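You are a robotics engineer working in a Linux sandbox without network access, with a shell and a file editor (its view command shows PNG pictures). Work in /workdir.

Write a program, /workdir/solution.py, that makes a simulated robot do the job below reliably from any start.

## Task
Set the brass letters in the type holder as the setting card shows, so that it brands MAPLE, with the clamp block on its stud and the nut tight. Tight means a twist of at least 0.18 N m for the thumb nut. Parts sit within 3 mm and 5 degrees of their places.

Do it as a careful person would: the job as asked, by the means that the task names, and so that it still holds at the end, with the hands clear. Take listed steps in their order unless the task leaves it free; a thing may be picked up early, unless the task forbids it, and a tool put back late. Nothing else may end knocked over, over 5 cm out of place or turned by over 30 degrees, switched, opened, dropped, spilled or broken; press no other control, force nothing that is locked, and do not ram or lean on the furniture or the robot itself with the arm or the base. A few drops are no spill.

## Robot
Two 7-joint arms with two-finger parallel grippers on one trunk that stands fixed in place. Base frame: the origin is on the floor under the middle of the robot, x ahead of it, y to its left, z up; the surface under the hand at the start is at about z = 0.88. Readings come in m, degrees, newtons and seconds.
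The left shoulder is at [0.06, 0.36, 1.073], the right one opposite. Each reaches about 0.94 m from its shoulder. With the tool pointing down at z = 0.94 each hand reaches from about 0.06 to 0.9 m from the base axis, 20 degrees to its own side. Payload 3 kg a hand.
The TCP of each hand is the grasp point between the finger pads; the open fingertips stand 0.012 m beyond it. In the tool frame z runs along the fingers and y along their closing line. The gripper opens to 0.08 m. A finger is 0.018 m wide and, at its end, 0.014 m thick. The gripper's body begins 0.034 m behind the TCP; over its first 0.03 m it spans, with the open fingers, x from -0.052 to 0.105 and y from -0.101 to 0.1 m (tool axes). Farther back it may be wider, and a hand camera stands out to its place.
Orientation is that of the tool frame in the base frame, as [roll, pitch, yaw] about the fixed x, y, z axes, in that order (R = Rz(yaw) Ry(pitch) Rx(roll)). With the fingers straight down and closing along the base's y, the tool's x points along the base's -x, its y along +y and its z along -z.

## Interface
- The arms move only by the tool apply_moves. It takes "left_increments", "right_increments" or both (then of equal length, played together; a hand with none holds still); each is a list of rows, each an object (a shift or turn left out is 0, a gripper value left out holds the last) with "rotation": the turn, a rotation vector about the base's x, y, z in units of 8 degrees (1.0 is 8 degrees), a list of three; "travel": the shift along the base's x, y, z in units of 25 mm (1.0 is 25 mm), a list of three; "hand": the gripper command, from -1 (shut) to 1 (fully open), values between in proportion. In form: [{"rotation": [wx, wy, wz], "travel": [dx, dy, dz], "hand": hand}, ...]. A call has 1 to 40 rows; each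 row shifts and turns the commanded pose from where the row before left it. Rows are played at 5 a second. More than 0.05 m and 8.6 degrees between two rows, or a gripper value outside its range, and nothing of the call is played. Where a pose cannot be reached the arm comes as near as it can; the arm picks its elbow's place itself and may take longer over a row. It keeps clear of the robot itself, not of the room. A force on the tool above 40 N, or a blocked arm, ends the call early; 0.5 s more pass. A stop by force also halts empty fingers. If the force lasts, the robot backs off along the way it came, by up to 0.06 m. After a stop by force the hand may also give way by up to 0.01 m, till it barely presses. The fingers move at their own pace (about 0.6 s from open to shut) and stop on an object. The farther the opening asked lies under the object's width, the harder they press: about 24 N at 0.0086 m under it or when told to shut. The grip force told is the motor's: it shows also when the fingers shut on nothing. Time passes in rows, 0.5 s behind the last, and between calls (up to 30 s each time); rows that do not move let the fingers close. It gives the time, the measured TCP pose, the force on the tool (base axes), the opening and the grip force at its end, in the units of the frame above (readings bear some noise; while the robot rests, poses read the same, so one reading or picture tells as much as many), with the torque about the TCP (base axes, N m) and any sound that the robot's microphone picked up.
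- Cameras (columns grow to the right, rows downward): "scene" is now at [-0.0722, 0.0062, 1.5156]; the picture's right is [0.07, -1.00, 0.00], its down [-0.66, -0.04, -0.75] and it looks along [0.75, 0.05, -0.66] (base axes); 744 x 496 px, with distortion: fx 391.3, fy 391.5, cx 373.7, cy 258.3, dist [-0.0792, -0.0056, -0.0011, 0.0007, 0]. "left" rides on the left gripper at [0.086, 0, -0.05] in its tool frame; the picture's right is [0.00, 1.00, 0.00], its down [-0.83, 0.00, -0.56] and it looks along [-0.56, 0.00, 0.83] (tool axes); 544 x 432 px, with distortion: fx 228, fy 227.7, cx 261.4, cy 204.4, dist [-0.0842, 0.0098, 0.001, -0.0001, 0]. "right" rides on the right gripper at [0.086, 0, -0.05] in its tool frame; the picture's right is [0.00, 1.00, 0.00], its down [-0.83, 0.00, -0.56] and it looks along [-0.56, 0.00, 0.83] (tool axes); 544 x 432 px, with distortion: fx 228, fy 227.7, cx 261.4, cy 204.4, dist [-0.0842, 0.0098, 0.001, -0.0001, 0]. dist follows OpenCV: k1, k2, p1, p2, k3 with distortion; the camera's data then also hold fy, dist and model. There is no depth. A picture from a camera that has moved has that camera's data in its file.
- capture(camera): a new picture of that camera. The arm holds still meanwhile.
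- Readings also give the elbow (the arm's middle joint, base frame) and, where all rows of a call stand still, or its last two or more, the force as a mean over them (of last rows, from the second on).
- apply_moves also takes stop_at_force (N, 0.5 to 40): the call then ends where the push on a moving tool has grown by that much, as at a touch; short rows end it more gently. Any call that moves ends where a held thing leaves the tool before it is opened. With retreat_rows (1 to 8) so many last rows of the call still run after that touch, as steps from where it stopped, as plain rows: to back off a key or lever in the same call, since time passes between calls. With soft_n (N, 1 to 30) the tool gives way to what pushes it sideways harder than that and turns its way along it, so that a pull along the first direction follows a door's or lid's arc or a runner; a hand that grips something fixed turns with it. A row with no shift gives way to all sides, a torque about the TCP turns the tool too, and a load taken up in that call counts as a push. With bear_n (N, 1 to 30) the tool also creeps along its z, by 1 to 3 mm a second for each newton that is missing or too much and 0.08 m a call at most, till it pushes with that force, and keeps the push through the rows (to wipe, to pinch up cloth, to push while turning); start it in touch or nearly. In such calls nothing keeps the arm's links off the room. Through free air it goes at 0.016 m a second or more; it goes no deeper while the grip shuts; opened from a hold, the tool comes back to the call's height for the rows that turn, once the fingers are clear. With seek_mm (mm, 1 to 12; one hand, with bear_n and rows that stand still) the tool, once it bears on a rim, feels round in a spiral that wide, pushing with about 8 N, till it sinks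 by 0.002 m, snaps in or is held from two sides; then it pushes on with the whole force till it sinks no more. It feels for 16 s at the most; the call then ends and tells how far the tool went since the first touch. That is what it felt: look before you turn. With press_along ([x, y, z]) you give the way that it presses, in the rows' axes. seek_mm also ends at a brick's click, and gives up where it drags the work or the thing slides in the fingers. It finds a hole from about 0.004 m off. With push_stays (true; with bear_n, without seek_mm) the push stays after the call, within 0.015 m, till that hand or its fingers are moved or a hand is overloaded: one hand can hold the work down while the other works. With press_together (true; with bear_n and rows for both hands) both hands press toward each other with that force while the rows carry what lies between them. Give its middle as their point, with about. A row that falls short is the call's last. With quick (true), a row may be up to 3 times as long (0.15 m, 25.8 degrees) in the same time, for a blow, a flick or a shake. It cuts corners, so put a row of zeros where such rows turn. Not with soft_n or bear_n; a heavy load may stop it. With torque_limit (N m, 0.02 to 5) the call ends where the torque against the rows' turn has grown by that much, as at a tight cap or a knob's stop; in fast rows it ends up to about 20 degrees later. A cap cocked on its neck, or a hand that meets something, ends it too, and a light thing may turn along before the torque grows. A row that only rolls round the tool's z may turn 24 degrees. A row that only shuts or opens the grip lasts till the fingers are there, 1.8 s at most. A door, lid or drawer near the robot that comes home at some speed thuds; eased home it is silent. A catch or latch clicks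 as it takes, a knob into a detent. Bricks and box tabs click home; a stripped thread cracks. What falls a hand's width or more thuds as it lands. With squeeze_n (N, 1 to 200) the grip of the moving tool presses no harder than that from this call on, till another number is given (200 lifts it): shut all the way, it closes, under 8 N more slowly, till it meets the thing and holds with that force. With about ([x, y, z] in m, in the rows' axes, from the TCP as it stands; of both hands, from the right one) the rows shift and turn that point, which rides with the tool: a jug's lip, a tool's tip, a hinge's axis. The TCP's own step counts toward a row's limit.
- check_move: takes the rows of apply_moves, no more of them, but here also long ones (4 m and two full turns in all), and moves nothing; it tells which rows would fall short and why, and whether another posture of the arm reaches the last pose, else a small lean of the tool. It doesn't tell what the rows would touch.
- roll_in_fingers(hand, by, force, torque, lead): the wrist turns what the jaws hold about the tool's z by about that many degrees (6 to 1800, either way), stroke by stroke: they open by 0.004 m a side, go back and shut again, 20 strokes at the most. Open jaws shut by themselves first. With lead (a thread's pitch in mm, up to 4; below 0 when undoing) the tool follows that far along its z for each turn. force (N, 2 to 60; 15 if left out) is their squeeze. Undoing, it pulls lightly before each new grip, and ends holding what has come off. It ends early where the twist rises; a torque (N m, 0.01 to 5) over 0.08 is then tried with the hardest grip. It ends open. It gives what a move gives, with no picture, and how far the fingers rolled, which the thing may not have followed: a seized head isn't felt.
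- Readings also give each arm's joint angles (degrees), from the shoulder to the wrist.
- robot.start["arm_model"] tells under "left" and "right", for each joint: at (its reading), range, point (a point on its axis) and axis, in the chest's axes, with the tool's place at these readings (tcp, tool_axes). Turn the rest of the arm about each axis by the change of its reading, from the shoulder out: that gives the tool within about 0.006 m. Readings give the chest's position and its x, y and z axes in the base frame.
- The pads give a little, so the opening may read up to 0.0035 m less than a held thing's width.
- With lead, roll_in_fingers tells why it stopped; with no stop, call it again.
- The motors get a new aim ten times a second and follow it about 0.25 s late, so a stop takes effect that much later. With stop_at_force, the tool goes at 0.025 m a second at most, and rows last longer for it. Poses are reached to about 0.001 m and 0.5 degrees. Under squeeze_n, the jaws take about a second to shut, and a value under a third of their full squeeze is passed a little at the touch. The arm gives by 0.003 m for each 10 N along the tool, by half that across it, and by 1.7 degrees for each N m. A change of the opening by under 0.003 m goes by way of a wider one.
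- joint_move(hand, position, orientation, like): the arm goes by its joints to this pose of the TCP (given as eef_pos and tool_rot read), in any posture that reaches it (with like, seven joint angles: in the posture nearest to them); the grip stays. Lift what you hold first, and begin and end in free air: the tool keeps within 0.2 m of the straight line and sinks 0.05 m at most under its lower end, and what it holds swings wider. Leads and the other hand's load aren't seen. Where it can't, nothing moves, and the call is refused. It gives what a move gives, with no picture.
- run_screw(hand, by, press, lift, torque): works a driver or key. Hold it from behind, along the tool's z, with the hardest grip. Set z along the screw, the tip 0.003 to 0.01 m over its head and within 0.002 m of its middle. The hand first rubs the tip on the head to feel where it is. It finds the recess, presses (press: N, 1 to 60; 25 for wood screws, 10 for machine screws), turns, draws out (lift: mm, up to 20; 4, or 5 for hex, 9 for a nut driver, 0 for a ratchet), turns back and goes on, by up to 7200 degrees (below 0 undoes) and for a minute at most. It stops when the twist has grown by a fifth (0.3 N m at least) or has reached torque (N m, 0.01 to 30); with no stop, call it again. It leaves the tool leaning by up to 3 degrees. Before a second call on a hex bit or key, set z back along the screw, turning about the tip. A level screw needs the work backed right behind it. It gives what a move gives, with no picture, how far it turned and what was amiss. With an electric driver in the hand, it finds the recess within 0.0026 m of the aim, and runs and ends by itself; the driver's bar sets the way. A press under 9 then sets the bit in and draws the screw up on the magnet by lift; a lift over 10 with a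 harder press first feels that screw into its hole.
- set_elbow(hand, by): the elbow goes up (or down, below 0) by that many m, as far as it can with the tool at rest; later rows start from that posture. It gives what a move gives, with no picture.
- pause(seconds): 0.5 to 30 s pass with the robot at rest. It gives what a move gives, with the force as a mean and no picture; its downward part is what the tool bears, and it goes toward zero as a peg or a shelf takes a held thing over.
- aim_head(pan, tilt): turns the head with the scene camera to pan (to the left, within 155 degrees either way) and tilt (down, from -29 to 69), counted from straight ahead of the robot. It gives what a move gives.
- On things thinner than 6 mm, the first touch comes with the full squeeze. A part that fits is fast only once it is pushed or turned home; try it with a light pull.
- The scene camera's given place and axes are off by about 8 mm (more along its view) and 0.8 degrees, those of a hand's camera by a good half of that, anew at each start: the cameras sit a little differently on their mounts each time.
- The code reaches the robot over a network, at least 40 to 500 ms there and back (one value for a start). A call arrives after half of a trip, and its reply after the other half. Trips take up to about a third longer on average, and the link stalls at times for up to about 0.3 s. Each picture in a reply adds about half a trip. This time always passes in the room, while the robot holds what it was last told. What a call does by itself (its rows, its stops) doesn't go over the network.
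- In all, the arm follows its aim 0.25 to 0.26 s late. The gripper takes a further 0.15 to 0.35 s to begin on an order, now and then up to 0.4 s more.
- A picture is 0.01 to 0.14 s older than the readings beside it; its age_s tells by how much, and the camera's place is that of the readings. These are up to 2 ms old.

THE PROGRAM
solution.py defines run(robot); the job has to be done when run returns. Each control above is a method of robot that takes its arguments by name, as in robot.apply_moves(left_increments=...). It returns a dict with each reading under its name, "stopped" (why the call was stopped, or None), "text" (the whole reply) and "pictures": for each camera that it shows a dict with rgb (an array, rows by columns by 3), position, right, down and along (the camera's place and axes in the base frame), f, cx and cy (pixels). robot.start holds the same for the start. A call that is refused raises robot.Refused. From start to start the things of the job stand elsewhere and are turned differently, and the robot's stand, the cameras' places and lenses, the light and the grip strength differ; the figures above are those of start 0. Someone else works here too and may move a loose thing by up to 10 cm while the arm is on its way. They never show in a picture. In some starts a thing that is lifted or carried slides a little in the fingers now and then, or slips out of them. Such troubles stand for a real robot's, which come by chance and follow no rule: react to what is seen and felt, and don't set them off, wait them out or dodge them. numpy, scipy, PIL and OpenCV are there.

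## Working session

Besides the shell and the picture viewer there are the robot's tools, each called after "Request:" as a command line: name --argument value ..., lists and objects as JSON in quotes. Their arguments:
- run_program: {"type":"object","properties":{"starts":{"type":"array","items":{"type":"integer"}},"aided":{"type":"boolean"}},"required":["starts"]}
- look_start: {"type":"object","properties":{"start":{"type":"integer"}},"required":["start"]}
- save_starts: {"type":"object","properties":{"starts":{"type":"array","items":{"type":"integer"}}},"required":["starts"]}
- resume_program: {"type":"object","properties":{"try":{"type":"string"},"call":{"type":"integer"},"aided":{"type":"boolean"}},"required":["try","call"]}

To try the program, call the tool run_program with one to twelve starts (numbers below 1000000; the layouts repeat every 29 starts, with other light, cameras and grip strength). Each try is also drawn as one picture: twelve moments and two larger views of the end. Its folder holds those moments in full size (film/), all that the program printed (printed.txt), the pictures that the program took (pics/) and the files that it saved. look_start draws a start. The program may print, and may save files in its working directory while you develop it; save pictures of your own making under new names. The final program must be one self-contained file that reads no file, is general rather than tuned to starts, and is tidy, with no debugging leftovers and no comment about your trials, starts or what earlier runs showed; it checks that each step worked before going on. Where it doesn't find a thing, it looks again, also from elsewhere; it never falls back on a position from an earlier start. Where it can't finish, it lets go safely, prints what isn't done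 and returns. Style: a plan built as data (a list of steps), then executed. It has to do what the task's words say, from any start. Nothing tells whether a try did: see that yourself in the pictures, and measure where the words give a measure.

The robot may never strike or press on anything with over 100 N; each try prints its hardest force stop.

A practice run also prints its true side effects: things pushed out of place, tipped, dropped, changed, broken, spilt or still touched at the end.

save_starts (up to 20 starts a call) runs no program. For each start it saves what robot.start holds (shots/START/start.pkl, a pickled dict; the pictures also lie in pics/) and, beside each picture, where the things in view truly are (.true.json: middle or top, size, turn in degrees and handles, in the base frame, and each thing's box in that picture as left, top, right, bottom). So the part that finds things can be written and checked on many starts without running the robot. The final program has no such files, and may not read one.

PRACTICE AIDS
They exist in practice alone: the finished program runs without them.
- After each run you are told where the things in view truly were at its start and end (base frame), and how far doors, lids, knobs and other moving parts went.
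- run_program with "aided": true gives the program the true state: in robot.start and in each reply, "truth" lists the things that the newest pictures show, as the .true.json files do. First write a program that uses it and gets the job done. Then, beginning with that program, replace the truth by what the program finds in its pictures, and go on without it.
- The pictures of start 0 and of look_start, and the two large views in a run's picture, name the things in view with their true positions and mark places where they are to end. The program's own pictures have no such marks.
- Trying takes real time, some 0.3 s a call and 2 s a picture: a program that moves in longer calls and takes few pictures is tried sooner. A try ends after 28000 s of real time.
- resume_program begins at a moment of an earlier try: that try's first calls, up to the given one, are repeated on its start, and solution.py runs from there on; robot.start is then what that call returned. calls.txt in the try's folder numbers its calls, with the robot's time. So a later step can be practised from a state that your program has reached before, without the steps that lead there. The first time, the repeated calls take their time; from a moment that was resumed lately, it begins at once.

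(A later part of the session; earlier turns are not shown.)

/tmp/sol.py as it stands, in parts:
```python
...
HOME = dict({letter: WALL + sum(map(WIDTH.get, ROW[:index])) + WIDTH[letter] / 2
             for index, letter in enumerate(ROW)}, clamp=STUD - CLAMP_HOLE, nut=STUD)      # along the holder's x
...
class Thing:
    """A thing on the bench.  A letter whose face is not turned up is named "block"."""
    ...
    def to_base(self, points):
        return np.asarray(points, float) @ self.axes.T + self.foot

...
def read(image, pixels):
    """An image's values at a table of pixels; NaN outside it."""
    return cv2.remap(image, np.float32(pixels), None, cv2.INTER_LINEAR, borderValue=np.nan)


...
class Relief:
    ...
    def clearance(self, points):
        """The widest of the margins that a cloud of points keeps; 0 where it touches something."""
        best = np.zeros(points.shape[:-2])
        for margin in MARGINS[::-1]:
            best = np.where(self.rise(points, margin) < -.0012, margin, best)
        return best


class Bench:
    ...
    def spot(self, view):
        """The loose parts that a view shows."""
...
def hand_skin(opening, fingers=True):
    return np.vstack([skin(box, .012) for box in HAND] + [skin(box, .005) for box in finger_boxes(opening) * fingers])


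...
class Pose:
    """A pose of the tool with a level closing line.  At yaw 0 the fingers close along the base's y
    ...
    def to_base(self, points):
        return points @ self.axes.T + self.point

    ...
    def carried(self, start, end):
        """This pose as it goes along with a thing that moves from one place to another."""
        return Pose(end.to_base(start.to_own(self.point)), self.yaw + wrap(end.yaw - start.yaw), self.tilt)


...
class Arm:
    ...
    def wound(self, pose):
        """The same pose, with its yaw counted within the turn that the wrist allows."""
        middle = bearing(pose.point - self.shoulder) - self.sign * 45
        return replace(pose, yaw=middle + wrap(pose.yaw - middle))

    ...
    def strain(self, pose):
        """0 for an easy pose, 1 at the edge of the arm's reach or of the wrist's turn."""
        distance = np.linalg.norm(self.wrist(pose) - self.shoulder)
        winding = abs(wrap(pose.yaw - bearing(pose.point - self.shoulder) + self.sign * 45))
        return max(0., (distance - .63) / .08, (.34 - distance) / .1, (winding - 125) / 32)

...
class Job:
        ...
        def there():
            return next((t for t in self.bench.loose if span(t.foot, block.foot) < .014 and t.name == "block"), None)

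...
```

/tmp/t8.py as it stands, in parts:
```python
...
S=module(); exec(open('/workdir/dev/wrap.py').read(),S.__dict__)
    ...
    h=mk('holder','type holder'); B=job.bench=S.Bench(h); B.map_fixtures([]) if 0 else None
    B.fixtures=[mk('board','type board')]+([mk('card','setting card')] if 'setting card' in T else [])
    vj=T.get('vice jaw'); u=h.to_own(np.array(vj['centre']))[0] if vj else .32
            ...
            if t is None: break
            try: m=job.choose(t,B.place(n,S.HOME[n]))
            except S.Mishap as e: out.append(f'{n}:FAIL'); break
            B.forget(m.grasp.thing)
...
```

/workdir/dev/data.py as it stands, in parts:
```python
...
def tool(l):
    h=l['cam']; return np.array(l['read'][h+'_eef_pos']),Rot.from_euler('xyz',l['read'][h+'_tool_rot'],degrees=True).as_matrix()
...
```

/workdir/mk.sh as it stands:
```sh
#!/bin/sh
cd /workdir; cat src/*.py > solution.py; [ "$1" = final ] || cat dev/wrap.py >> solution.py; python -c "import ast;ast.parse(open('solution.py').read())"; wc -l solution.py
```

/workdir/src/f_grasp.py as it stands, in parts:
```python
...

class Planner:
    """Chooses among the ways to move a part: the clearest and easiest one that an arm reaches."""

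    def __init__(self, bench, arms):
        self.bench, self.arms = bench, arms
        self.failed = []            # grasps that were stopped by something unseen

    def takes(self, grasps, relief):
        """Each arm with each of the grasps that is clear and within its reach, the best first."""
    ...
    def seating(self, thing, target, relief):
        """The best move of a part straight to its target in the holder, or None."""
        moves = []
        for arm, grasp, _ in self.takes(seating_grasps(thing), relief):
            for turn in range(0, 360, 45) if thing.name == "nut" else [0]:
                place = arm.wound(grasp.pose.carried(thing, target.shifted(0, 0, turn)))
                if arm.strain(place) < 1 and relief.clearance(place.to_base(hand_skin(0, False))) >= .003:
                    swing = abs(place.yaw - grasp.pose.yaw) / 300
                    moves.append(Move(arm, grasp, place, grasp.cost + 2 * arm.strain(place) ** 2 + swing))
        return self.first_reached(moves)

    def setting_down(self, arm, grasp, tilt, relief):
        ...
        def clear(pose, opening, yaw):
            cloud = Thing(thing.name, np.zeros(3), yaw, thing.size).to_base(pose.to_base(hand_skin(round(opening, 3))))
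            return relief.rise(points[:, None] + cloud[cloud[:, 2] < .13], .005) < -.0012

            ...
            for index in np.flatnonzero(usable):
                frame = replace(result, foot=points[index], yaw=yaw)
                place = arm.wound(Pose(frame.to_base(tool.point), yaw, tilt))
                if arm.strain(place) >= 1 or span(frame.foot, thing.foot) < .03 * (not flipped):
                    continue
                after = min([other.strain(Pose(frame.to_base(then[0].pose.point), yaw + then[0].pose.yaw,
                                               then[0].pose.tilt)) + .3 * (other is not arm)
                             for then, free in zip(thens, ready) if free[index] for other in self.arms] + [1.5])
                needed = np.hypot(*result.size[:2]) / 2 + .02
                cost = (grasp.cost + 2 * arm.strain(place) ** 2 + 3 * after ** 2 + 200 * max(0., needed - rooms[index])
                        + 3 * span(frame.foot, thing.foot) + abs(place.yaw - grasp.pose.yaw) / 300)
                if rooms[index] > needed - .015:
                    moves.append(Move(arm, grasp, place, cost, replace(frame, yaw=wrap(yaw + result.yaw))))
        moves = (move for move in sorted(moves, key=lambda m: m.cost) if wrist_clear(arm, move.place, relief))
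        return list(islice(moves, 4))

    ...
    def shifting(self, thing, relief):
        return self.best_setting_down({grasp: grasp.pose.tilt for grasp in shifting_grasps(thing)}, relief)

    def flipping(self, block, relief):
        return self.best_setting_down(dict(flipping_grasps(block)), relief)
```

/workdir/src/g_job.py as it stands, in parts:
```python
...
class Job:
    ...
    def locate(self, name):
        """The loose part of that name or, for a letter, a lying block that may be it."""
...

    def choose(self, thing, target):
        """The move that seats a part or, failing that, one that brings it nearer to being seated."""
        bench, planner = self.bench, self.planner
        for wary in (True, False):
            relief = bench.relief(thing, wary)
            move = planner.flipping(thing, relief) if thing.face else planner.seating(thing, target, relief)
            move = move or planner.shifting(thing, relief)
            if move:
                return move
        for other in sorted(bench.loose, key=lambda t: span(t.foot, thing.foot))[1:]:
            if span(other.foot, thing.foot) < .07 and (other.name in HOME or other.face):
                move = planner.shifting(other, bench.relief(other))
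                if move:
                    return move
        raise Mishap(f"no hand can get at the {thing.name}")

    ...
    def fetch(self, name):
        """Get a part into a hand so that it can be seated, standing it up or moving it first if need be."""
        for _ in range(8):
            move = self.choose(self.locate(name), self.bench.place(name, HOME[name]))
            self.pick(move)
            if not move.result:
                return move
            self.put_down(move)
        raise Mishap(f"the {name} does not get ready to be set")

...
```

```bash
cd /workdir && python - <<'E'
p='src/f_grasp.py'; s=open(p).read()
old=s[s.index("        moves = []\n        for yaw in range(0, 360, 20):"):s.index("                needed = np.hypot")]
new='''        def onward(other, grasp, frame):
            """The strain of taking the part up from there with that grasp, and of seating it."""
            pose = Pose(frame.to_base(grasp.pose.point), frame.yaw + grasp.pose.yaw, grasp.pose.tilt)
            return max(other.strain(pose), at_holder[other, grasp]) + .3 * (other is not arm)

        at_holder = {(other, then[0]): 0 if result.name == "block" else other.strain(
            then[0].pose.carried(result, self.bench.place(thing.name, HOME[thing.name])))
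            for other in self.arms for then in thens}
        moves = []
        for yaw in range(0, 360, 20):
            usable = clear(tool, grasp.opening, yaw)
            if not usable.any():
                continue
            ready = [np.all([clear(g.pose, g.opening, yaw) for g in then], 0) for then in thens]
            for index in np.flatnonzero(usable):
                frame = replace(result, foot=points[index], yaw=yaw)
                place = arm.wound(Pose(frame.to_base(tool.point), yaw, tilt))
                if arm.strain(place) >= 1:
                    continue
                after = min([onward(other, then[0], frame)
                             for then, free in zip(thens, ready) if free[index] for other in self.arms] + [1.5])
'''
s=s.replace(old,new)
open(p,'w').write(s)
p='src/g_job.py'; s=open(p).read()
old=s[s.index("    def choose(self"):s.index("        for other in sorted(bench.loose")]
new='''    def choose(self, thing, target, detour):
        """The move that seats a part or stands it up or, where that is awkward, brings it to a better spot."""
        bench, planner = self.bench, self.planner
        for wary in (True, False):
            relief = bench.relief(thing, wary)
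            move = planner.flipping(thing, relief) if thing.face else planner.seating(thing, target, relief)
            if not move or move.grasp.cost > detour + 1:
                shift = planner.shifting(thing, relief)
                if shift and (not move or shift.grasp.cost + detour < move.grasp.cost):
                    move = shift
            if move:
                return move
'''
s=s.replace(old,new)
s=s.replace('''        for _ in range(8):
            move = self.choose(self.locate(name), self.bench.place(name, HOME[name]))''','''        for moves in range(8):
            move = self.choose(self.locate(name), self.bench.place(name, HOME[name]), 2.5 + 2 * moves)''')
open(p,'w').write(s)
s=open('/tmp/t8.py').read()
s=s.replace("S.HOME[n]))\n            except","S.HOME[n]),2.5+2*i)\n            except").replace("B.fixtures=[mk('board','type board')]","B.fixtures=[mk('board','type board') if 'type board' in T else S.Thing('board',h.to_base([.035,.115,0]),h.yaw)]")
open('/tmp/t8.py','w').write(s)
E
export OMP_NUM_THREADS=1; (python /tmp/t8.py 0 1 2 3 4 5 6 7 8 9 > /tmp/o1 2>&1 & python /tmp/t8.py 10 11 12 13 14 15 16 17 18 19 > /tmp/o2 2>&1; wait); cat /tmp/o1 /tmp/o2
```

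```text
0 E:l2.3 L:r3.6 P:l1.1 A:l1.0 M:l2.6(t15>15) M:l1.6 clamp:l2.6(t-15>-15) clamp:r1.3 nut:l1.0 2.6
1 E:r2.9 L:r2.8 P:r1.2 A:r1.5(t15>15) A:r1.2 M:r1.1 clamp:l1.6(t0>0) clamp:l1.6 nut:r1.0 6.2
2 E:r1.7(t0>0) E:r4.2(t45>-27) E:r1.7 L:l1.3 P:r1.9(t0>0) P:r1.4 A:l1.9 M:r1.5 clamp:l3.3(t-15>-15) clamp:r1.3 nut:r1.4 5.7
3 E:r1.5 L:r1.4(t0>0) L:r1.4 P:l1.2 A:l1.5 M:l3.4(t0>0) M:l1.5 clamp:r3.0 nut:r1.0 2.2
4 E:r2.7(t28>28) E:r11.6(t-25>55) E:r2.8(t-15>-15) E:r1.4 L:l3.9(t15>15) L:r1.7 P:l3.8 A:r1.5 M:r2.8(t-25>55) M:r1.7 clamp:r1.5(t15>15) clamp:r1.8 nut:l1.2 8.1
missing letter s type
5 E:l1.1 L:l1.6(t0>0) L:l1.4 P:l2.1(t15>15) P:l1.7 A:r3.2 M:r1.2 clamp:l1.2 nut:l1.0 3.3
6 E:r1.3 L:l2.7 P:l1.5 A:r1.2 M:r1.4 clamp:l1.2(t0>0) clamp:r1.5 nut:l2.1 1.5
7 E:l1.1(t0>0) E:l2.1 L:l1.8(t15>15) L:l1.4 P:l1.1(t0>0) P:l1.1 A:l1.3 M:r1.2 clamp:l1.2 nut:r1.0 3.9
8 E:l4.1(t0>0) E:l1.2 L:r3.0 P:l2.2 A:r2.9(t15>15) A:r1.7 M:r1.6 clamp:r1.3 nut:r1.0 4.1
9 E:l1.3(t0>0) E:l1.0(t0>0) E:l1.0(t0>0) E:l1.0(t0>0) E:l1.0(t0>0) L:l2.1(t0>0) L:r2.3(t-25>55) L:l1.8 P:l1.5 A:l1.0 M:r2.2(t-15>-15) M:l1.5 clamp:l6.4(t-15>-15) clamp:l1.1 nut:l1.0 16.9
10 E:l2.1(t-15>-15) E:l1.4 L:l1.2 P:l1.6 A:l1.0 M:l1.3 clamp:l2.5 nut:l1.1 1.4
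11 E:r1.3 *M:r3.7(t15>15) L:r5.0(t-15>-15) L:r12.3(t-25>55) L:l1.4 P:r2.0(t28>28) P:l2.0 A:l2.6(t-15>-15) A:r1.6 M:r1.3 clamp:r2.4 nut:r1.0 6.1
12 E:r1.3(t0>0) E:l1.5 L:l1.2 P:r1.5 A:l1.5 M:r1.1(t0>0) M:l1.5 clamp:l1.7(t0>0) clamp:l1.8 nut:l1.1 4.5
13 E:r1.8 L:r1.6(t0>0) L:r1.8 P:r1.4 A:r1.6(t15>15) A:r1.3 M:l1.0 clamp:r3.1 nut:r1.0 1.9
14 E:l1.9 L:l1.3 P:r2.1 A:l1.4 M:l3.1 clamp:r2.3(t28>28) clamp:l1.3 nut:l1.1 1.5
15 E:l1.7(t0>0) E:l1.7 L:l1.1 P:l1.3(t0>0) P:l1.3 *M:r2.3(t0>0) A:r4.8(t-15>57) A:r1.7 M:l1.4 clamp:l1.2 nut:l1.1 3.8
16 E:l1.4 L:l1.8(t-15>-15) L:l1.5 P:l1.4 A:l1.4 M:r1.4 clamp:l1.2(t0>0) clamp:l1.4 nut:l1.5 2.0
17 E:r1.5 L:r10.2(t28>28) L:r5.0(t45>-27) L:r1.7 P:r1.4 A:r3.1(t15>15) A:r1.8 M:r1.3 clamp:r2.8 nut:r2.4 4.1
18 E:l2.9(t-15>-15) E:l2.7 L:l2.1 P:l3.1(t15>15) P:l3.0 A:l2.9(t28>28) A:l2.5 M:l2.3(t-15>-15) M:l1.4 clamp:l3.7 nut:l1.0 8.3
19 E:l3.7 L:l2.2 P:l1.5 A:l1.9 M:l1.0 clamp:l1.8(t-15>-15) clamp:l1.7 nut:l1.1 1.8
```

```bash
cd /workdir && python - <<'E'
p='src/f_grasp.py'; s=open(p).read()
s=s.replace('''class Planner:''','''def seating_strain(arm, pose, relief):
    """The arm's strain at a pose over the holder; more than 1 where the hand's body has no room there."""
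    return arm.strain(pose) if relief.clearance(pose.to_base(hand_skin(0, False))) >= .003 else 1.5


class Planner:''')
s=s.replace('''                if arm.strain(place) < 1 and relief.clearance(place.to_base(hand_skin(0, False))) >= .003:''','''                if seating_strain(arm, place, relief) < 1:''')
s=s.replace('''        at_holder = {(other, then[0]): 0 if result.name == "block" else other.strain(
            then[0].pose.carried(result, self.bench.place(thing.name, HOME[thing.name])))''','''        at_holder = {(other, then[0]): 0 if result.name == "block" else seating_strain(
            other, then[0].pose.carried(result, self.bench.place(thing.name, HOME[thing.name])), relief)''')
open(p,'w').write(s)
E
export OMP_NUM_THREADS=1; python /tmp/t8.py 9; ./mk.sh
```

```text
9 E:l2.1(t0>0) E:r1.4 L:l2.1(t0>0) L:r2.3(t-25>55) L:l1.8 P:l1.5 A:l1.0 M:r2.2(t-15>-15) M:l1.5 clamp:l6.4(t-15>-15) clamp:l1.1 nut:l1.0 16.3
1635 solution.py
```

Request:
run_program --starts '[0,6]' --aided true

```text
start 0: the program ran to its end; ended at 1089 s after 471 calls; force stops 0; side effects: none; picture: runs/011_start0/film.png
truly, at the start (base frame, m): letter e type middle [0.761, 0.023, 0.893], turned -90.0 degrees; letter l type middle [0.759, -0.18, 0.893], turned 84.0 degrees; letter p type middle [0.634, 0.138, 0.893], turned -88.0 degrees; letter a type middle [0.537, 0.038, 0.893], turned -76.0 degrees; letter m type middle [0.765, 0.183, 0.893], turned -175.0 degrees; clamp block middle [0.583, -0.17, 0.886], turned -134.0 degrees; thumb nut middle [0.57, -0.104, 0.887], turned 133.0 degrees; vice jaw middle [0.54, -0.3, 0.95], slid to 0.0 (shut 0.0, open 0.08); letter s type middle [0.72, -0.063, 0.901], turned -88.0 degrees; type board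 middle [0.72, -0.015, 0.884], turned -90.0 degrees; type holder middle [0.605, 0.02, 0.903], turned -90.0 degrees; bench scale tare button middle [0.834, -0.155, 0.899], slid to -0.0 (shut 0.0, open 0.002); vice screw bar middle [0.465, -0.3, 0.926], turned to 0.0 degrees (shut 0.0, open 200.0); setting card middle [0.666, 0.266, 0.922], turned -79.0 degrees; pasteboard care card middle [0.805, -0.3, 0.88], turned -86.0 degrees; letter h type middle [0.72, 0.081, 0.901], turned -92.0 degrees
truly, at the end (base frame, m): letter e type middle [0.605, 0.083, 0.915], turned -90.0 degrees; letter l type middle [0.605, 0.068, 0.915], turned -90.0 degrees; letter p type middle [0.605, 0.052, 0.915], turned -90.0 degrees; letter a type middle [0.605, 0.033, 0.915], turned -90.0 degrees; letter m type middle [0.604, 0.012, 0.915], turned -90.0 degrees; clamp block middle [0.605, -0.072, 0.9], turned -90.0 degrees; thumb nut middle [0.57, -0.104, 0.887], turned 133.0 degrees; vice screw bar middle [0.465, -0.3, 0.926], turned to 0.0 degrees (shut 0.0, open 200.0); vice jaw middle [0.54, -0.3, 0.95], slid to 0.0 (shut 0.0, open 0.08)
truly, parts that move: vice jaw slides from 0 (shut) to 80 (open) mm: 0 at the start, 0 to 0 on the way, 0 at the end; bench scale tare button slides from 0 (shut) to 2 (open) mm: -0 at the start, -0 to -0 on the way, -0 at the end; vice screw bar turns from 0 (shut) to 200 (open) degrees: 0 at the start, 0 to 0 on the way, 0 at the end; wax drawer slides from 0 (shut) to 330 (open) mm: 0 at the start, 0 to 0 on the way, 0 at the end; abrasives drawer slides from 0 (shut) to 330 (open) mm: 0 at the start, 0 to 0 on the way, 0 at the end; dial turns from 0 (shut) to 355 (open) degrees: 0 at the start, 0 to 0 on the way, 0 at the end; ink pad lid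 turns from 0 (shut) to 180 (open) degrees: 180 at the start, 180 to 180 on the way, 180 at the end
Hitch: the clamp does not go in.
Hitch: the clamp does not go in.
Hitch: the clamp does not go in.
Hitch: the clamp does not go in.
Hitch: the nut is not where it was.
Hitch: the nut is not where it was.
Hitch: the fingers did not get hold of the nut.
Hitch: the nut is not where it was.
Hitch: the nut is not where it was.
Hitch: the right arm stopped: a pose was out of reach.
Hitch: the nut is not where it was.
Hitch: the right arm stopped: a pose was out of reach.
Not done: start the nut on the stud; tighten the nut.
calls 471 clock 1089 cpu 174

start 6: the program ran to its end; ended at 678 s after 218 calls; force stops 0; side effects: none; picture: runs/011_start6/film.png
truly, at the start (base frame, m): letter e type middle [0.622, -0.105, 0.893], turned -36.0 degrees; letter l type middle [0.675, -0.051, 0.901], turned 69.0 degrees; letter p type middle [0.484, -0.106, 0.893], turned 152.0 degrees; letter a type middle [0.714, -0.156, 0.893], turned -21.0 degrees; letter m type middle [0.567, 0.13, 0.893], turned 164.0 degrees; clamp block middle [0.528, -0.165, 0.886], turned 157.0 degrees; thumb nut middle [0.596, -0.201, 0.887], turned -118.0 degrees; vice jaw middle [0.489, -0.35, 0.95], slid to 0.0 (shut 0.0, open 0.08); setting card middle [0.648, 0.227, 0.922], turned -91.0 degrees; vice screw bar middle [0.415, -0.35, 0.926], turned to 0.0 degrees (shut 0.0, open 200.0); letter h type middle [0.67, 0.031, 0.901], turned -92.0 degrees; type holder middle [0.555, -0.03, 0.903], turned -90.0 degrees; pasteboard care card middle [0.755, -0.35, 0.88], turned -86.0 degrees; bare ash butter board middle [0.815, 0.195, 0.886], turned 0.0 degrees; type board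 middle [0.67, -0.065, 0.884], turned -90.0 degrees; letter s type middle [0.67, -0.113, 0.901], turned -88.0 degrees
truly, at the end (base frame, m): letter e type middle [0.555, 0.03, 0.915], turned -90.0 degrees; letter l type middle [0.555, 0.015, 0.915], turned -90.0 degrees; letter p type middle [0.555, -0.001, 0.915], turned -90.0 degrees; letter a type middle [0.554, -0.02, 0.915], turned -90.0 degrees; letter m type middle [0.554, -0.041, 0.915], turned -90.0 degrees; clamp block middle [0.555, -0.078, 0.908], turned -90.0 degrees; thumb nut middle [0.555, -0.088, 0.921], turned -106.0 degrees; vice screw bar middle [0.415, -0.35, 0.926], turned to 0.0 degrees (shut 0.0, open 200.0); vice jaw middle [0.489, -0.35, 0.95], slid to 0.0 (shut 0.0, open 0.08)
truly, parts that move: vice jaw slides from 0 (shut) to 80 (open) mm: 0 at the start, 0 to 0 on the way, 0 at the end; vice screw bar turns from 0 (shut) to 200 (open) degrees: 0 at the start, 0 to 0 on the way, 0 at the end; bench scale tare button slides from 0 (shut) to 2 (open) mm: -0 at the start, -0 to -0 on the way, -0 at the end; wax drawer slides from 0 (shut) to 330 (open) mm: 0 at the start, 0 to 0 on the way, 0 at the end; abrasives drawer slides from 0 (shut) to 330 (open) mm: 0 at the start, 0 to 0 on the way, 0 at the end
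Hitch: the right arm stopped: a pose was out of reach.
Hitch: the right arm stopped: a pose was out of reach.
Done.
calls 218 clock 678 cpu 61
```

```bash
cd /workdir && grep -n "locate M" runs/011_start0/trace.txt | head; awk '/> locate M/{c++} c>=2' runs/011_start0/trace.txt | grep -v "check \|> take_in\|> follow" | cut -c1-230 | head -120
```

```text
223:128  253 > locate M
224:128  253 < locate M[0.7639, 0.1819, 0.88] -177.1 s0.84/0.40
254:148  297 > locate M
255:148  297 < locate M[0.5906, 0.1799, 0.88] 170.2 s0.89/0.14
148  297 > locate M
148  297 < locate M[0.5906, 0.1799, 0.88] 170.2 s0.89/0.14
148  297 > choose M[0.5906, 0.1799, 0.88] 170.2 s0.89/0.14 M[0.6045, 0.0136, 0.902] -90.4 s0.00/1.00 4.5000
149  297 < choose <left M[0.5906, 0.1799, 0.88] 170.2 s0.89/0.14 P[0.5906, 0.1799, 0.906] -190 0 o0.034 -> P[0.6045, 0.0136, 0.928] -90 0 c0.6 seat>
150  306     apply l 26  [0.5915, 0.1797, 0.951] [179.8, 0.2, -9.8] F [-0.4, -0.3, 0.0] M 0.01 w 0.0347 0.1  
151  306    capture left
151  306 > confirm M[0.5906, 0.1799, 0.88] 170.2 s0.89/0.14 view
151  306 < take_in [clamp[0.5827, -0.1694, 0.88] -134.0 s0.88/0.29, nut[0.5698, -0.1032, 0.88] 1.9 s0.81/0.22, S[0.7201, -0.0625, 0.888] 91.0 s0.92/0.13, H[0.7192, 0.0807, 0.888] 88.7 s0.93/0.17, M[0.5916, 0.1796, 0.88] 170.1 s0.9
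151  306 < confirm M[0.5916, 0.1796, 0.88] 170.1 s0.90/0.18
152  310     apply l 3  [0.5899, 0.1809, 0.922] [179.8, 0.2, -9.9] F [0.8, -0.3, 0.2] M -0.02 w 0.0347 0.0  
153  311     apply l 3  [0.5921, 0.1794, 0.9223] [179.8, 0.2, -9.8] F [0.6, 0.1, -0.3] M 0.0 w 0.0347 0.1  
154  312     apply l 3  [0.5921, 0.1793, 0.9223] [179.8, 0.2, -9.8] F [-1.0, -0.1, -0.7] M -0.02 w 0.0347 0.1  
155  314     apply l 3  [0.5913, 0.1791, 0.9218] [179.8, 0.2, -9.8] F [-0.3, 0.4, 0.7] M -0.03 w 0.0347 0.1  
156  316     apply l 8 {'stop_at_force': 4} [0.5928, 0.1794, 0.9046] [179.8, 0.2, -9.8] F [0.7, -0.2, -1.0] M 0.0 w 0.0347 0.1  
157  317     apply l 3 {'squeeze_n': 40} [0.5928, 0.1794, 0.9046] [179.8, 0.2, -9.8] F [-1.0, 0.7, 0.8] M 0.02 w 0.0217 23.8  
158  319     apply l 5  [0.5928, 0.1783, 0.9241] [179.8, 0.2, -9.8] F [0.5, 0.3, -0.1] M 0.01 w 0.0217 24.3  
158  319 > bring_over <left M[0.5906, 0.1799, 0.88] 170.2 s0.89/0.14 P[0.5906, 0.1799, 0.906] -190 0 o0.034 -> P[0.6045, 0.0136, 0.928] -90 0 c0.6 seat> 0.0140 0.0160
159  320     apply l 5  [0.5916, 0.1774, 0.9619] [179.8, 0.2, -9.8] F [0.1, 1.1, -1.4] M 0.01 w 0.0217 24.4  
160  324     apply l 17  [0.6046, 0.0128, 0.9682] [179.6, 0.0, 89.2] F [-0.3, -0.2, -0.4] M -0.05 w 0.0217 24.4  
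161  324    capture left
161  324 < follow_holder holder[0.6042, 0.0199, 0.88] -90.2 s0.83/0.18
162  326     apply l 5  [0.6041, 0.0071, 0.942] [179.9, 0.1, 89.5] F [-0.1, -0.3, -0.7] M -0.02 w 0.0217 24.0  
162  326 < bring_over P[0.6042, 0.0072, 0.9266] -90 0
163  328     apply l 11 {'stop_at_force': 4} [0.6042, 0.007, 0.9374] [-180.0, 0.0, 89.6] F [-1.9, -0.1, -0.8] M 0.0 w 0.0217 24.2 stopped in row 4 (left hand): the force on the tool changed by as much as was asked; the c 
164  334     apply l 3 {'bear_n': 8, 'seek_mm': 4} [0.6049, 0.0078, 0.9266] [179.5, 0.2, 90.3] F [-0.7, -1.0, 1.0] M -0.02 w 0.0217 24.1 stopped in row 3 (left hand): it sank and bears again, or is held from two sides; the comm  t
165  335     apply l 3 {'stop_at_force': 4} [0.6047, 0.0088, 0.9266] [179.9, 0.2, 90.3] F [-0.2, 0.7, -0.9] M 0.01 w 0.0217 23.9  
166  336     apply l 3  [0.6048, 0.0081, 0.9267] [179.9, 0.2, 90.3] F [0.3, 0.2, 0.2] M 0.01 w 0.0217 23.9  
167  338     apply l 16 {'stop_at_force': 2.5} [0.6048, 0.0101, 0.9265] [179.9, 0.2, 90.3] F [-1.2, -0.8, -0.6] M -0.04 w 0.0217 24.2 stopped in row 7 (left hand): the force on the tool changed by as much as was asked; the c 
168  340     apply l 12 {'stop_at_force': 5} [0.6042, 0.0137, 0.9272] [179.9, 0.2, 90.3] F [0.1, -1.0, -0.6] M 0.01 w 0.0217 23.9 stopped in row 9 (left hand): the force on the tool changed by as much as was asked; the c 
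169  342     apply l 3 {'squeeze_n': 40} [0.6042, 0.0137, 0.9272] [179.9, 0.2, 90.3] F [-0.1, -0.6, -0.4] M -0.02 w 0.0338 0.1  
170  344     apply l 6  [0.6045, 0.013, 0.9574] [179.9, 0.2, 90.3] F [-0.4, -0.1, -0.9] M 0.02 w 0.0338 0.1  
170  344 > check_row
170  344 > look_at_holder -0.0300
172  347     apply l 15  [0.6616, 0.051, 0.9888] [-179.8, -0.1, 179.8] F [0.3, 0.6, 0.2] M 0.0 w 0.0338 0.1  
173  347    capture left
173  347 < follow_holder holder[0.6052, 0.0197, 0.88] -90.3 s0.64/0.16
173  347 < look_at_holder view
173  347 < check_row [E0.9, L0.2, P0.4, A0.5, M0.3]
173  347 > locate clamp
173  347 < locate clamp[0.5827, -0.1694, 0.88] -134.0 s0.88/0.29
173  347 > choose clamp[0.5827, -0.1694, 0.88] -134.0 s0.88/0.29 clamp[0.605, -0.0243, 0.902] -90.3 s0.00/1.00 2.5000
174  347 < choose <left clamp[0.5827, -0.1694, 0.88] -134.0 s0.88/0.29 P[0.5833, -0.1688, 0.8999] -134 -15 o0.034 -> P[0.6296, -0.1194, 0.8999] -120 -15 c1.3 shift>
175  355     apply l 21  [0.5835, -0.1685, 0.9427] [-179.8, 14.8, 46.0] F [-0.1, -0.1, -0.5] M 0.03 w 0.0338 0.0  
176  355    capture left
176  355 > confirm clamp[0.5827, -0.1694, 0.88] -134.0 s0.88/0.29 view
176  355 < take_in [nut[0.5698, -0.1032, 0.88] 1.9 s0.81/0.22, S[0.7201, -0.0625, 0.888] 91.0 s0.92/0.13, H[0.7192, 0.0807, 0.888] 88.7 s0.93/0.17, clamp[0.5836, -0.1692, 0.88] -134.2 s0.77/0.20]
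176  355 < confirm clamp[0.5836, -0.1692, 0.88] -134.2 s0.77/0.20
177  358     apply l 4  [0.585, -0.1694, 0.9082] [-179.8, 14.8, 46.0] F [0.2, -0.2, -0.5] M -0.03 w 0.0338 0.0  
178  359     apply l 3  [0.5848, -0.1684, 0.9092] [-179.8, 14.8, 46.0] F [-0.3, 0.6, 0.3] M 0.01 w 0.0338 0.1  
179  360     apply l 3  [0.584, -0.1685, 0.9092] [-179.8, 14.8, 46.0] F [0.7, -0.3, 0.1] M 0.03 w 0.0338 0.1  
180  362     apply l 6 {'stop_at_force': 4} [0.5843, -0.1667, 0.8987] [-179.8, 14.8, 46.0] F [-0.5, -0.1, -0.8] M 0.04 w 0.0338 0.1  
181  363     apply l 3 {'squeeze_n': 40} [0.5844, -0.1668, 0.899] [-179.9, 14.8, 46.0] F [0.3, -0.3, 0.4] M 0.01 w 0.0217 24.5  
182  365     apply l 5  [0.5837, -0.1674, 0.9197] [-179.8, 14.8, 46.0] F [-0.8, -0.2, -1.2] M 0.01 w 0.0217 24.4  
182  365 > put_down <left clamp[0.5827, -0.1694, 0.88] -134.0 s0.88/0.29 P[0.5833, -0.1688, 0.8999] -134 -15 o0.034 -> P[0.6296, -0.1194, 0.8999] -120 -15 c1.3 shift>
183  367     apply l 7  [0.6304, -0.1175, 0.9094] [180.0, 15.0, 59.8] F [0.0, 0.4, -0.7] M 0.01 w 0.0217 23.8  
184  369     apply l 13 {'stop_at_force': 3} [0.6298, -0.1189, 0.8988] [180.0, 14.9, 59.8] F [1.2, 0.2, -0.2] M -0.04 w 0.0217 23.9 stopped in row 10 (left hand): the force on the tool changed by as much as was asked; the  
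185  371     apply l 3 {'squeeze_n': 40} [0.6299, -0.1178, 0.8988] [180.0, 15.0, 59.8] F [-0.2, -0.2, 0.2] M 0.01 w 0.0336 0.1  
186  373     apply l 6  [0.6311, -0.118, 0.929] [180.0, 15.0, 59.8] F [0.5, 0.2, 0.1] M 0.02 w 0.0336 0.2  
188  376     apply l 14  [0.6764, -0.1588, 1.0043] [-179.7, 15.1, 140.1] F [-0.2, -0.6, -0.3] M 0.02 w 0.0336 0.0  
189  376    capture left
189  376 < take_in [nut[0.5698, -0.1032, 0.88] 1.9 s0.81/0.22, S[0.7201, -0.0625, 0.888] 91.0 s0.92/0.13, H[0.7192, 0.0807, 0.888] 88.7 s0.93/0.17, clamp[0.6279, -0.1213, 0.88] -120.1 s0.78/0.15]
189  376 > locate clamp
189  376 < locate clamp[0.6279, -0.1213, 0.88] -120.1 s0.78/0.15
189  376 > choose clamp[0.6279, -0.1213, 0.88] -120.1 s0.78/0.15 clamp[0.605, -0.0243, 0.902] -90.3 s0.00/1.00 4.5000
190  376 < choose <left clamp[0.6279, -0.1213, 0.88] -120.1 s0.78/0.15 P[0.6269, -0.123, 0.898] -120 0 o0.034 -> P[0.605, -0.0263, 0.92] -90 0 c0.4 seat>
191  381     apply l 14  [0.6279, -0.1236, 0.9442] [-179.9, -0.1, 60.0] F [-0.3, -0.3, 0.1] M -0.02 w 0.0336 0.0  
192  381    capture left
192  381 > confirm clamp[0.6279, -0.1213, 0.88] -120.1 s0.78/0.15 view
192  381 < take_in [nut[0.5698, -0.1032, 0.88] 1.9 s0.81/0.22, H[0.7192, 0.0807, 0.888] 88.7 s0.93/0.17, S[0.7194, -0.0634, 0.888] -87.9 s0.93/0.12, clamp[0.628, -0.1207, 0.88] -119.9 s0.83/0.17]
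192  381 < confirm clamp[0.628, -0.1207, 0.88] -119.9 s0.83/0.17
193  384     apply l 4  [0.6289, -0.1213, 0.9094] [-179.9, -0.1, 60.0] F [0.0, 0.3, 0.0] M -0.02 w 0.0336 0.0  
194  385     apply l 3  [0.627, -0.1227, 0.909] [-179.9, -0.1, 60.0] F [0.5, 0.3, 0.0] M 0.02 w 0.0336 0.0  
195  387     apply l 6 {'stop_at_force': 4} [0.6262, -0.1237, 0.8977] [-179.9, -0.1, 60.0] F [1.1, -0.2, -0.2] M -0.02 w 0.0336 0.1  
196  388     apply l 3 {'squeeze_n': 40} [0.6262, -0.1236, 0.8977] [-179.9, -0.2, 60.0] F [0.3, 0.4, -0.3] M -0.02 w 0.0216 23.9  
197  390     apply l 5  [0.627, -0.1233, 0.9177] [-179.9, -0.1, 60.0] F [-0.1, 0.3, -1.1] M 0.02 w 0.0216 24.1  
197  390 > bring_over <left clamp[0.6279, -0.1213, 0.88] -120.1 s0.78/0.15 P[0.6269, -0.123, 0.898] -120 0 o0.034 -> P[0.605, -0.0263, 0.92] -90 0 c0.4 seat> 0.0440 0.0300
198  391     apply l 5  [0.6266, -0.1223, 0.9565] [-179.9, -0.1, 60.0] F [-0.7, -0.7, -0.8] M -0.03 w 0.0216 24.5  
199  394     apply l 9  [0.6065, -0.0256, 0.9753] [179.9, 0.0, 89.8] F [-0.2, -0.2, -1.1] M -0.04 w 0.0216 23.5  
200  394    capture left
200  394 < follow_holder holder[0.6046, 0.0092, 0.88] -90.3 s0.86/0.16
201  396     apply l 5  [0.6044, -0.0366, 0.9502] [179.9, 0.0, 89.8] F [0.9, -0.1, -0.9] M 0.0 w 0.0216 24.4  
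202  397     apply l 3  [0.6047, -0.0394, 0.95] [179.9, 0.0, 89.8] F [0.0, 0.2, -0.9] M -0.02 w 0.0216 24.0  
203  398     apply l 3  [0.6045, -0.0389, 0.9495] [179.9, 0.0, 89.8] F [0.0, 0.1, -0.9] M 0.01 w 0.0216 24.2  
204  399     apply l 3  [0.6045, -0.0389, 0.9495] [179.9, 0.0, 89.8] F [-1.1, 0.1, -0.3] M 0.01 w 0.0216 24.6  
204  399 < bring_over P[0.6044, -0.0382, 0.9197] -90 0
205  401     apply l 14 {'stop_at_force': 4} [0.6057, -0.0378, 0.9438] [179.9, 0.0, 89.8] F [0.0, 0.2, -0.1] M 0.01 w 0.0216 23.1 stopped in row 6 (left hand): the force on the tool changed by as much as was asked; the c 
206  418     apply l 3 {'bear_n': 6, 'seek_mm': 4} [0.6057, -0.0388, 0.9438] [179.8, 0.0, 90.5] F [1.6, 1.6, 5.4] M 0.03 w 0.0216 23.4   the left tool went since the first touch: [-0.0002, -0.0011, 0.0]
207  419     apply l 11 {'stop_at_force': 4} [0.6046, -0.0389, 0.9439] [-179.7, 0.0, 90.0] F [0.9, -0.1, 1.1] M 0.01 w 0.0216 23.8 stopped in row 3 (left hand): the force on the tool changed by as much as was asked; the c 
208  436     apply l 3 {'bear_n': 6, 'seek_mm': 4} [0.6033, -0.0394, 0.9438] [179.9, 0.2, 89.7] F [0.1, -1.3, 5.0] M -0.01 w 0.0216 24.1   the left tool went since the first touch: [-0.0015, -0.0004, 0.0]
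209  438     apply l 11 {'stop_at_force': 4} [0.6034, -0.0393, 0.9438] [180.0, 0.1, 89.7] F [-0.2, 0.1, 0.7] M -0.01 w 0.0216 24.0 stopped in row 2 (left hand): the force on the tool changed by as much as was asked; the c 
209  438 > recover
210  439     apply l 6  [0.6035, -0.0376, 0.9737] [-179.5, 0.2, 89.7] F [0.6, 0.9, -2.0] M -0.01 w 0.0216 23.8  
210  439 > put_down <left clamp[0.6279, -0.1207, 0.88] -119.9 s0.83/0.17 P[0.6262, -0.1236, 0.8977] -120 0 o0.034 -> P[0.6262, -0.1236, 0.8977] -120 0 c0.0 shift>
211  442     apply l 10  [0.6275, -0.123, 0.9088] [-179.6, -0.2, 60.1] F [0.1, -0.5, -0.4] M 0.01 w 0.0216 24.0  
212  444     apply l 13 {'stop_at_force': 3} [0.6258, -0.123, 0.8978] [-179.6, -0.1, 60.1] F [0.5, -0.3, -1.0] M -0.01 w 0.0216 24.3 stopped in row 10 (left hand): the force on the tool changed by as much as was asked; the  
213  446     apply l 3 {'squeeze_n': 40} [0.6258, -0.123, 0.8977] [-179.6, -0.1, 60.1] F [-0.9, 0.6, -0.4] M 0.02 w 0.0339 0.1  
214  448     apply l 6  [0.6255, -0.1241, 0.928] [179.7, 0.0, 60.0] F [0.5, 0.1, 0.3] M -0.01 w 0.0339 0.0  
216  451     apply l 14  [0.6732, -0.1604, 1.0035] [179.8, 15.0, 139.8] F [-0.3, 1.0, 0.0] M -0.01 w 0.0339 0.1  
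217  451    capture left
217  451 < take_in [nut[0.5698, -0.1032, 0.88] 1.9 s0.81/0.22, H[0.7192, 0.0807, 0.888] 88.7 s0.93/0.17, S[0.7194, -0.0634, 0.888] -87.9 s0.93/0.12, clamp[0.6273, -0.1208, 0.88] -120.0 s0.77/0.15]
217  451 > locate clamp
217  451 < locate clamp[0.6273, -0.1208, 0.88] -120.0 s0.77/0.15
217  451 > choose clamp[0.6273, -0.1208, 0.88] -120.0 s0.77/0.15 clamp[0.6044, -0.0348, 0.902] -90.3 s0.00/1.00 2.5000
218  451 < choose <left clamp[0.6273, -0.1208, 0.88] -120.0 s0.77/0.15 P[0.6263, -0.1225, 0.898] -120 0 o0.034 -> P[0.6044, -0.0368, 0.92] -90 0 c0.4 seat>
219  456     apply l 14  [0.6261, -0.1228, 0.9442] [179.9, 0.2, 60.1] F [-1.1, 0.4, -0.8] M 0.01 w 0.0339 0.1  
220  456    capture left
220  456 > confirm clamp[0.6273, -0.1208, 0.88] -120.0 s0.77/0.15 view
220  456 < take_in [nut[0.5698, -0.1032, 0.88] 1.9 s0.81/0.22, H[0.7192, 0.0807, 0.888] 88.7 s0.93/0.17, S[0.7195, -0.0632, 0.888] -88.2 s0.92/0.12, clamp[0.6274, -0.12, 0.88] -120.0 s0.82/0.17]
220  456 < confirm clamp[0.6274, -0.12, 0.88] -120.0 s0.82/0.17
221  459     apply l 4  [0.6263, -0.1217, 0.9086] [179.9, 0.2, 60.1] F [0.6, -0.3, 0.1] M -0.01 w 0.0339 0.0  
222  460     apply l 6 {'stop_at_force': 4} [0.6265, -0.1229, 0.8982] [179.9, 0.2, 60.1] F [1.2, -0.5, 1.1] M -0.02 w 0.0339 0.0  
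223  462     apply l 3 {'squeeze_n': 40} [0.6264, -0.1229, 0.8983] [179.9, 0.2, 60.1] F [-0.7, 1.0, -0.3] M -0.02 w 0.0214 24.4  
224  464     apply l 5  [0.6254, -0.1222, 0.9187] [179.9, 0.2, 60.1] F [-0.6, -0.2, -0.3] M 0.01 w 0.0214 23.8  
224  464 > bring_over <left clamp[0.6273, -0.1208, 0.88] -120.0 s0.77/0.15 P[0.6263, -0.1225, 0.898] -120 0 o0.034 -> P[0.6044, -0.0368, 0.92] -90 0 c0.4 seat> 0.0440 0.0300
225  465     apply l 5  [0.6271, -0.1231, 0.958] [179.9, 0.2, 60.1] F [-0.4, 0.3, -1.4] M 0.0 w 0.0214 24.4  
226  467     apply l 8  [0.6038, -0.0374, 0.9747] [-179.8, -0.1, 89.8] F [0.0, 0.3, -1.6] M 0.01 w 0.0214 23.7  
227  467    capture left
227  467 < follow_holder holder[0.6048, 0.0055, 0.88] -90.2 s0.86/0.15
228  469     apply l 5  [0.605, -0.0419, 0.9498] [-179.8, -0.1, 89.8] F [0.5, 0.3, -1.6] M 0.01 w 0.0214 23.7  
229  470     apply l 3  [0.6049, -0.042, 0.9504] [-179.8, -0.1, 89.8] F [0.4, -0.3, -1.4] M 0.0 w 0.0214 23.7  
```

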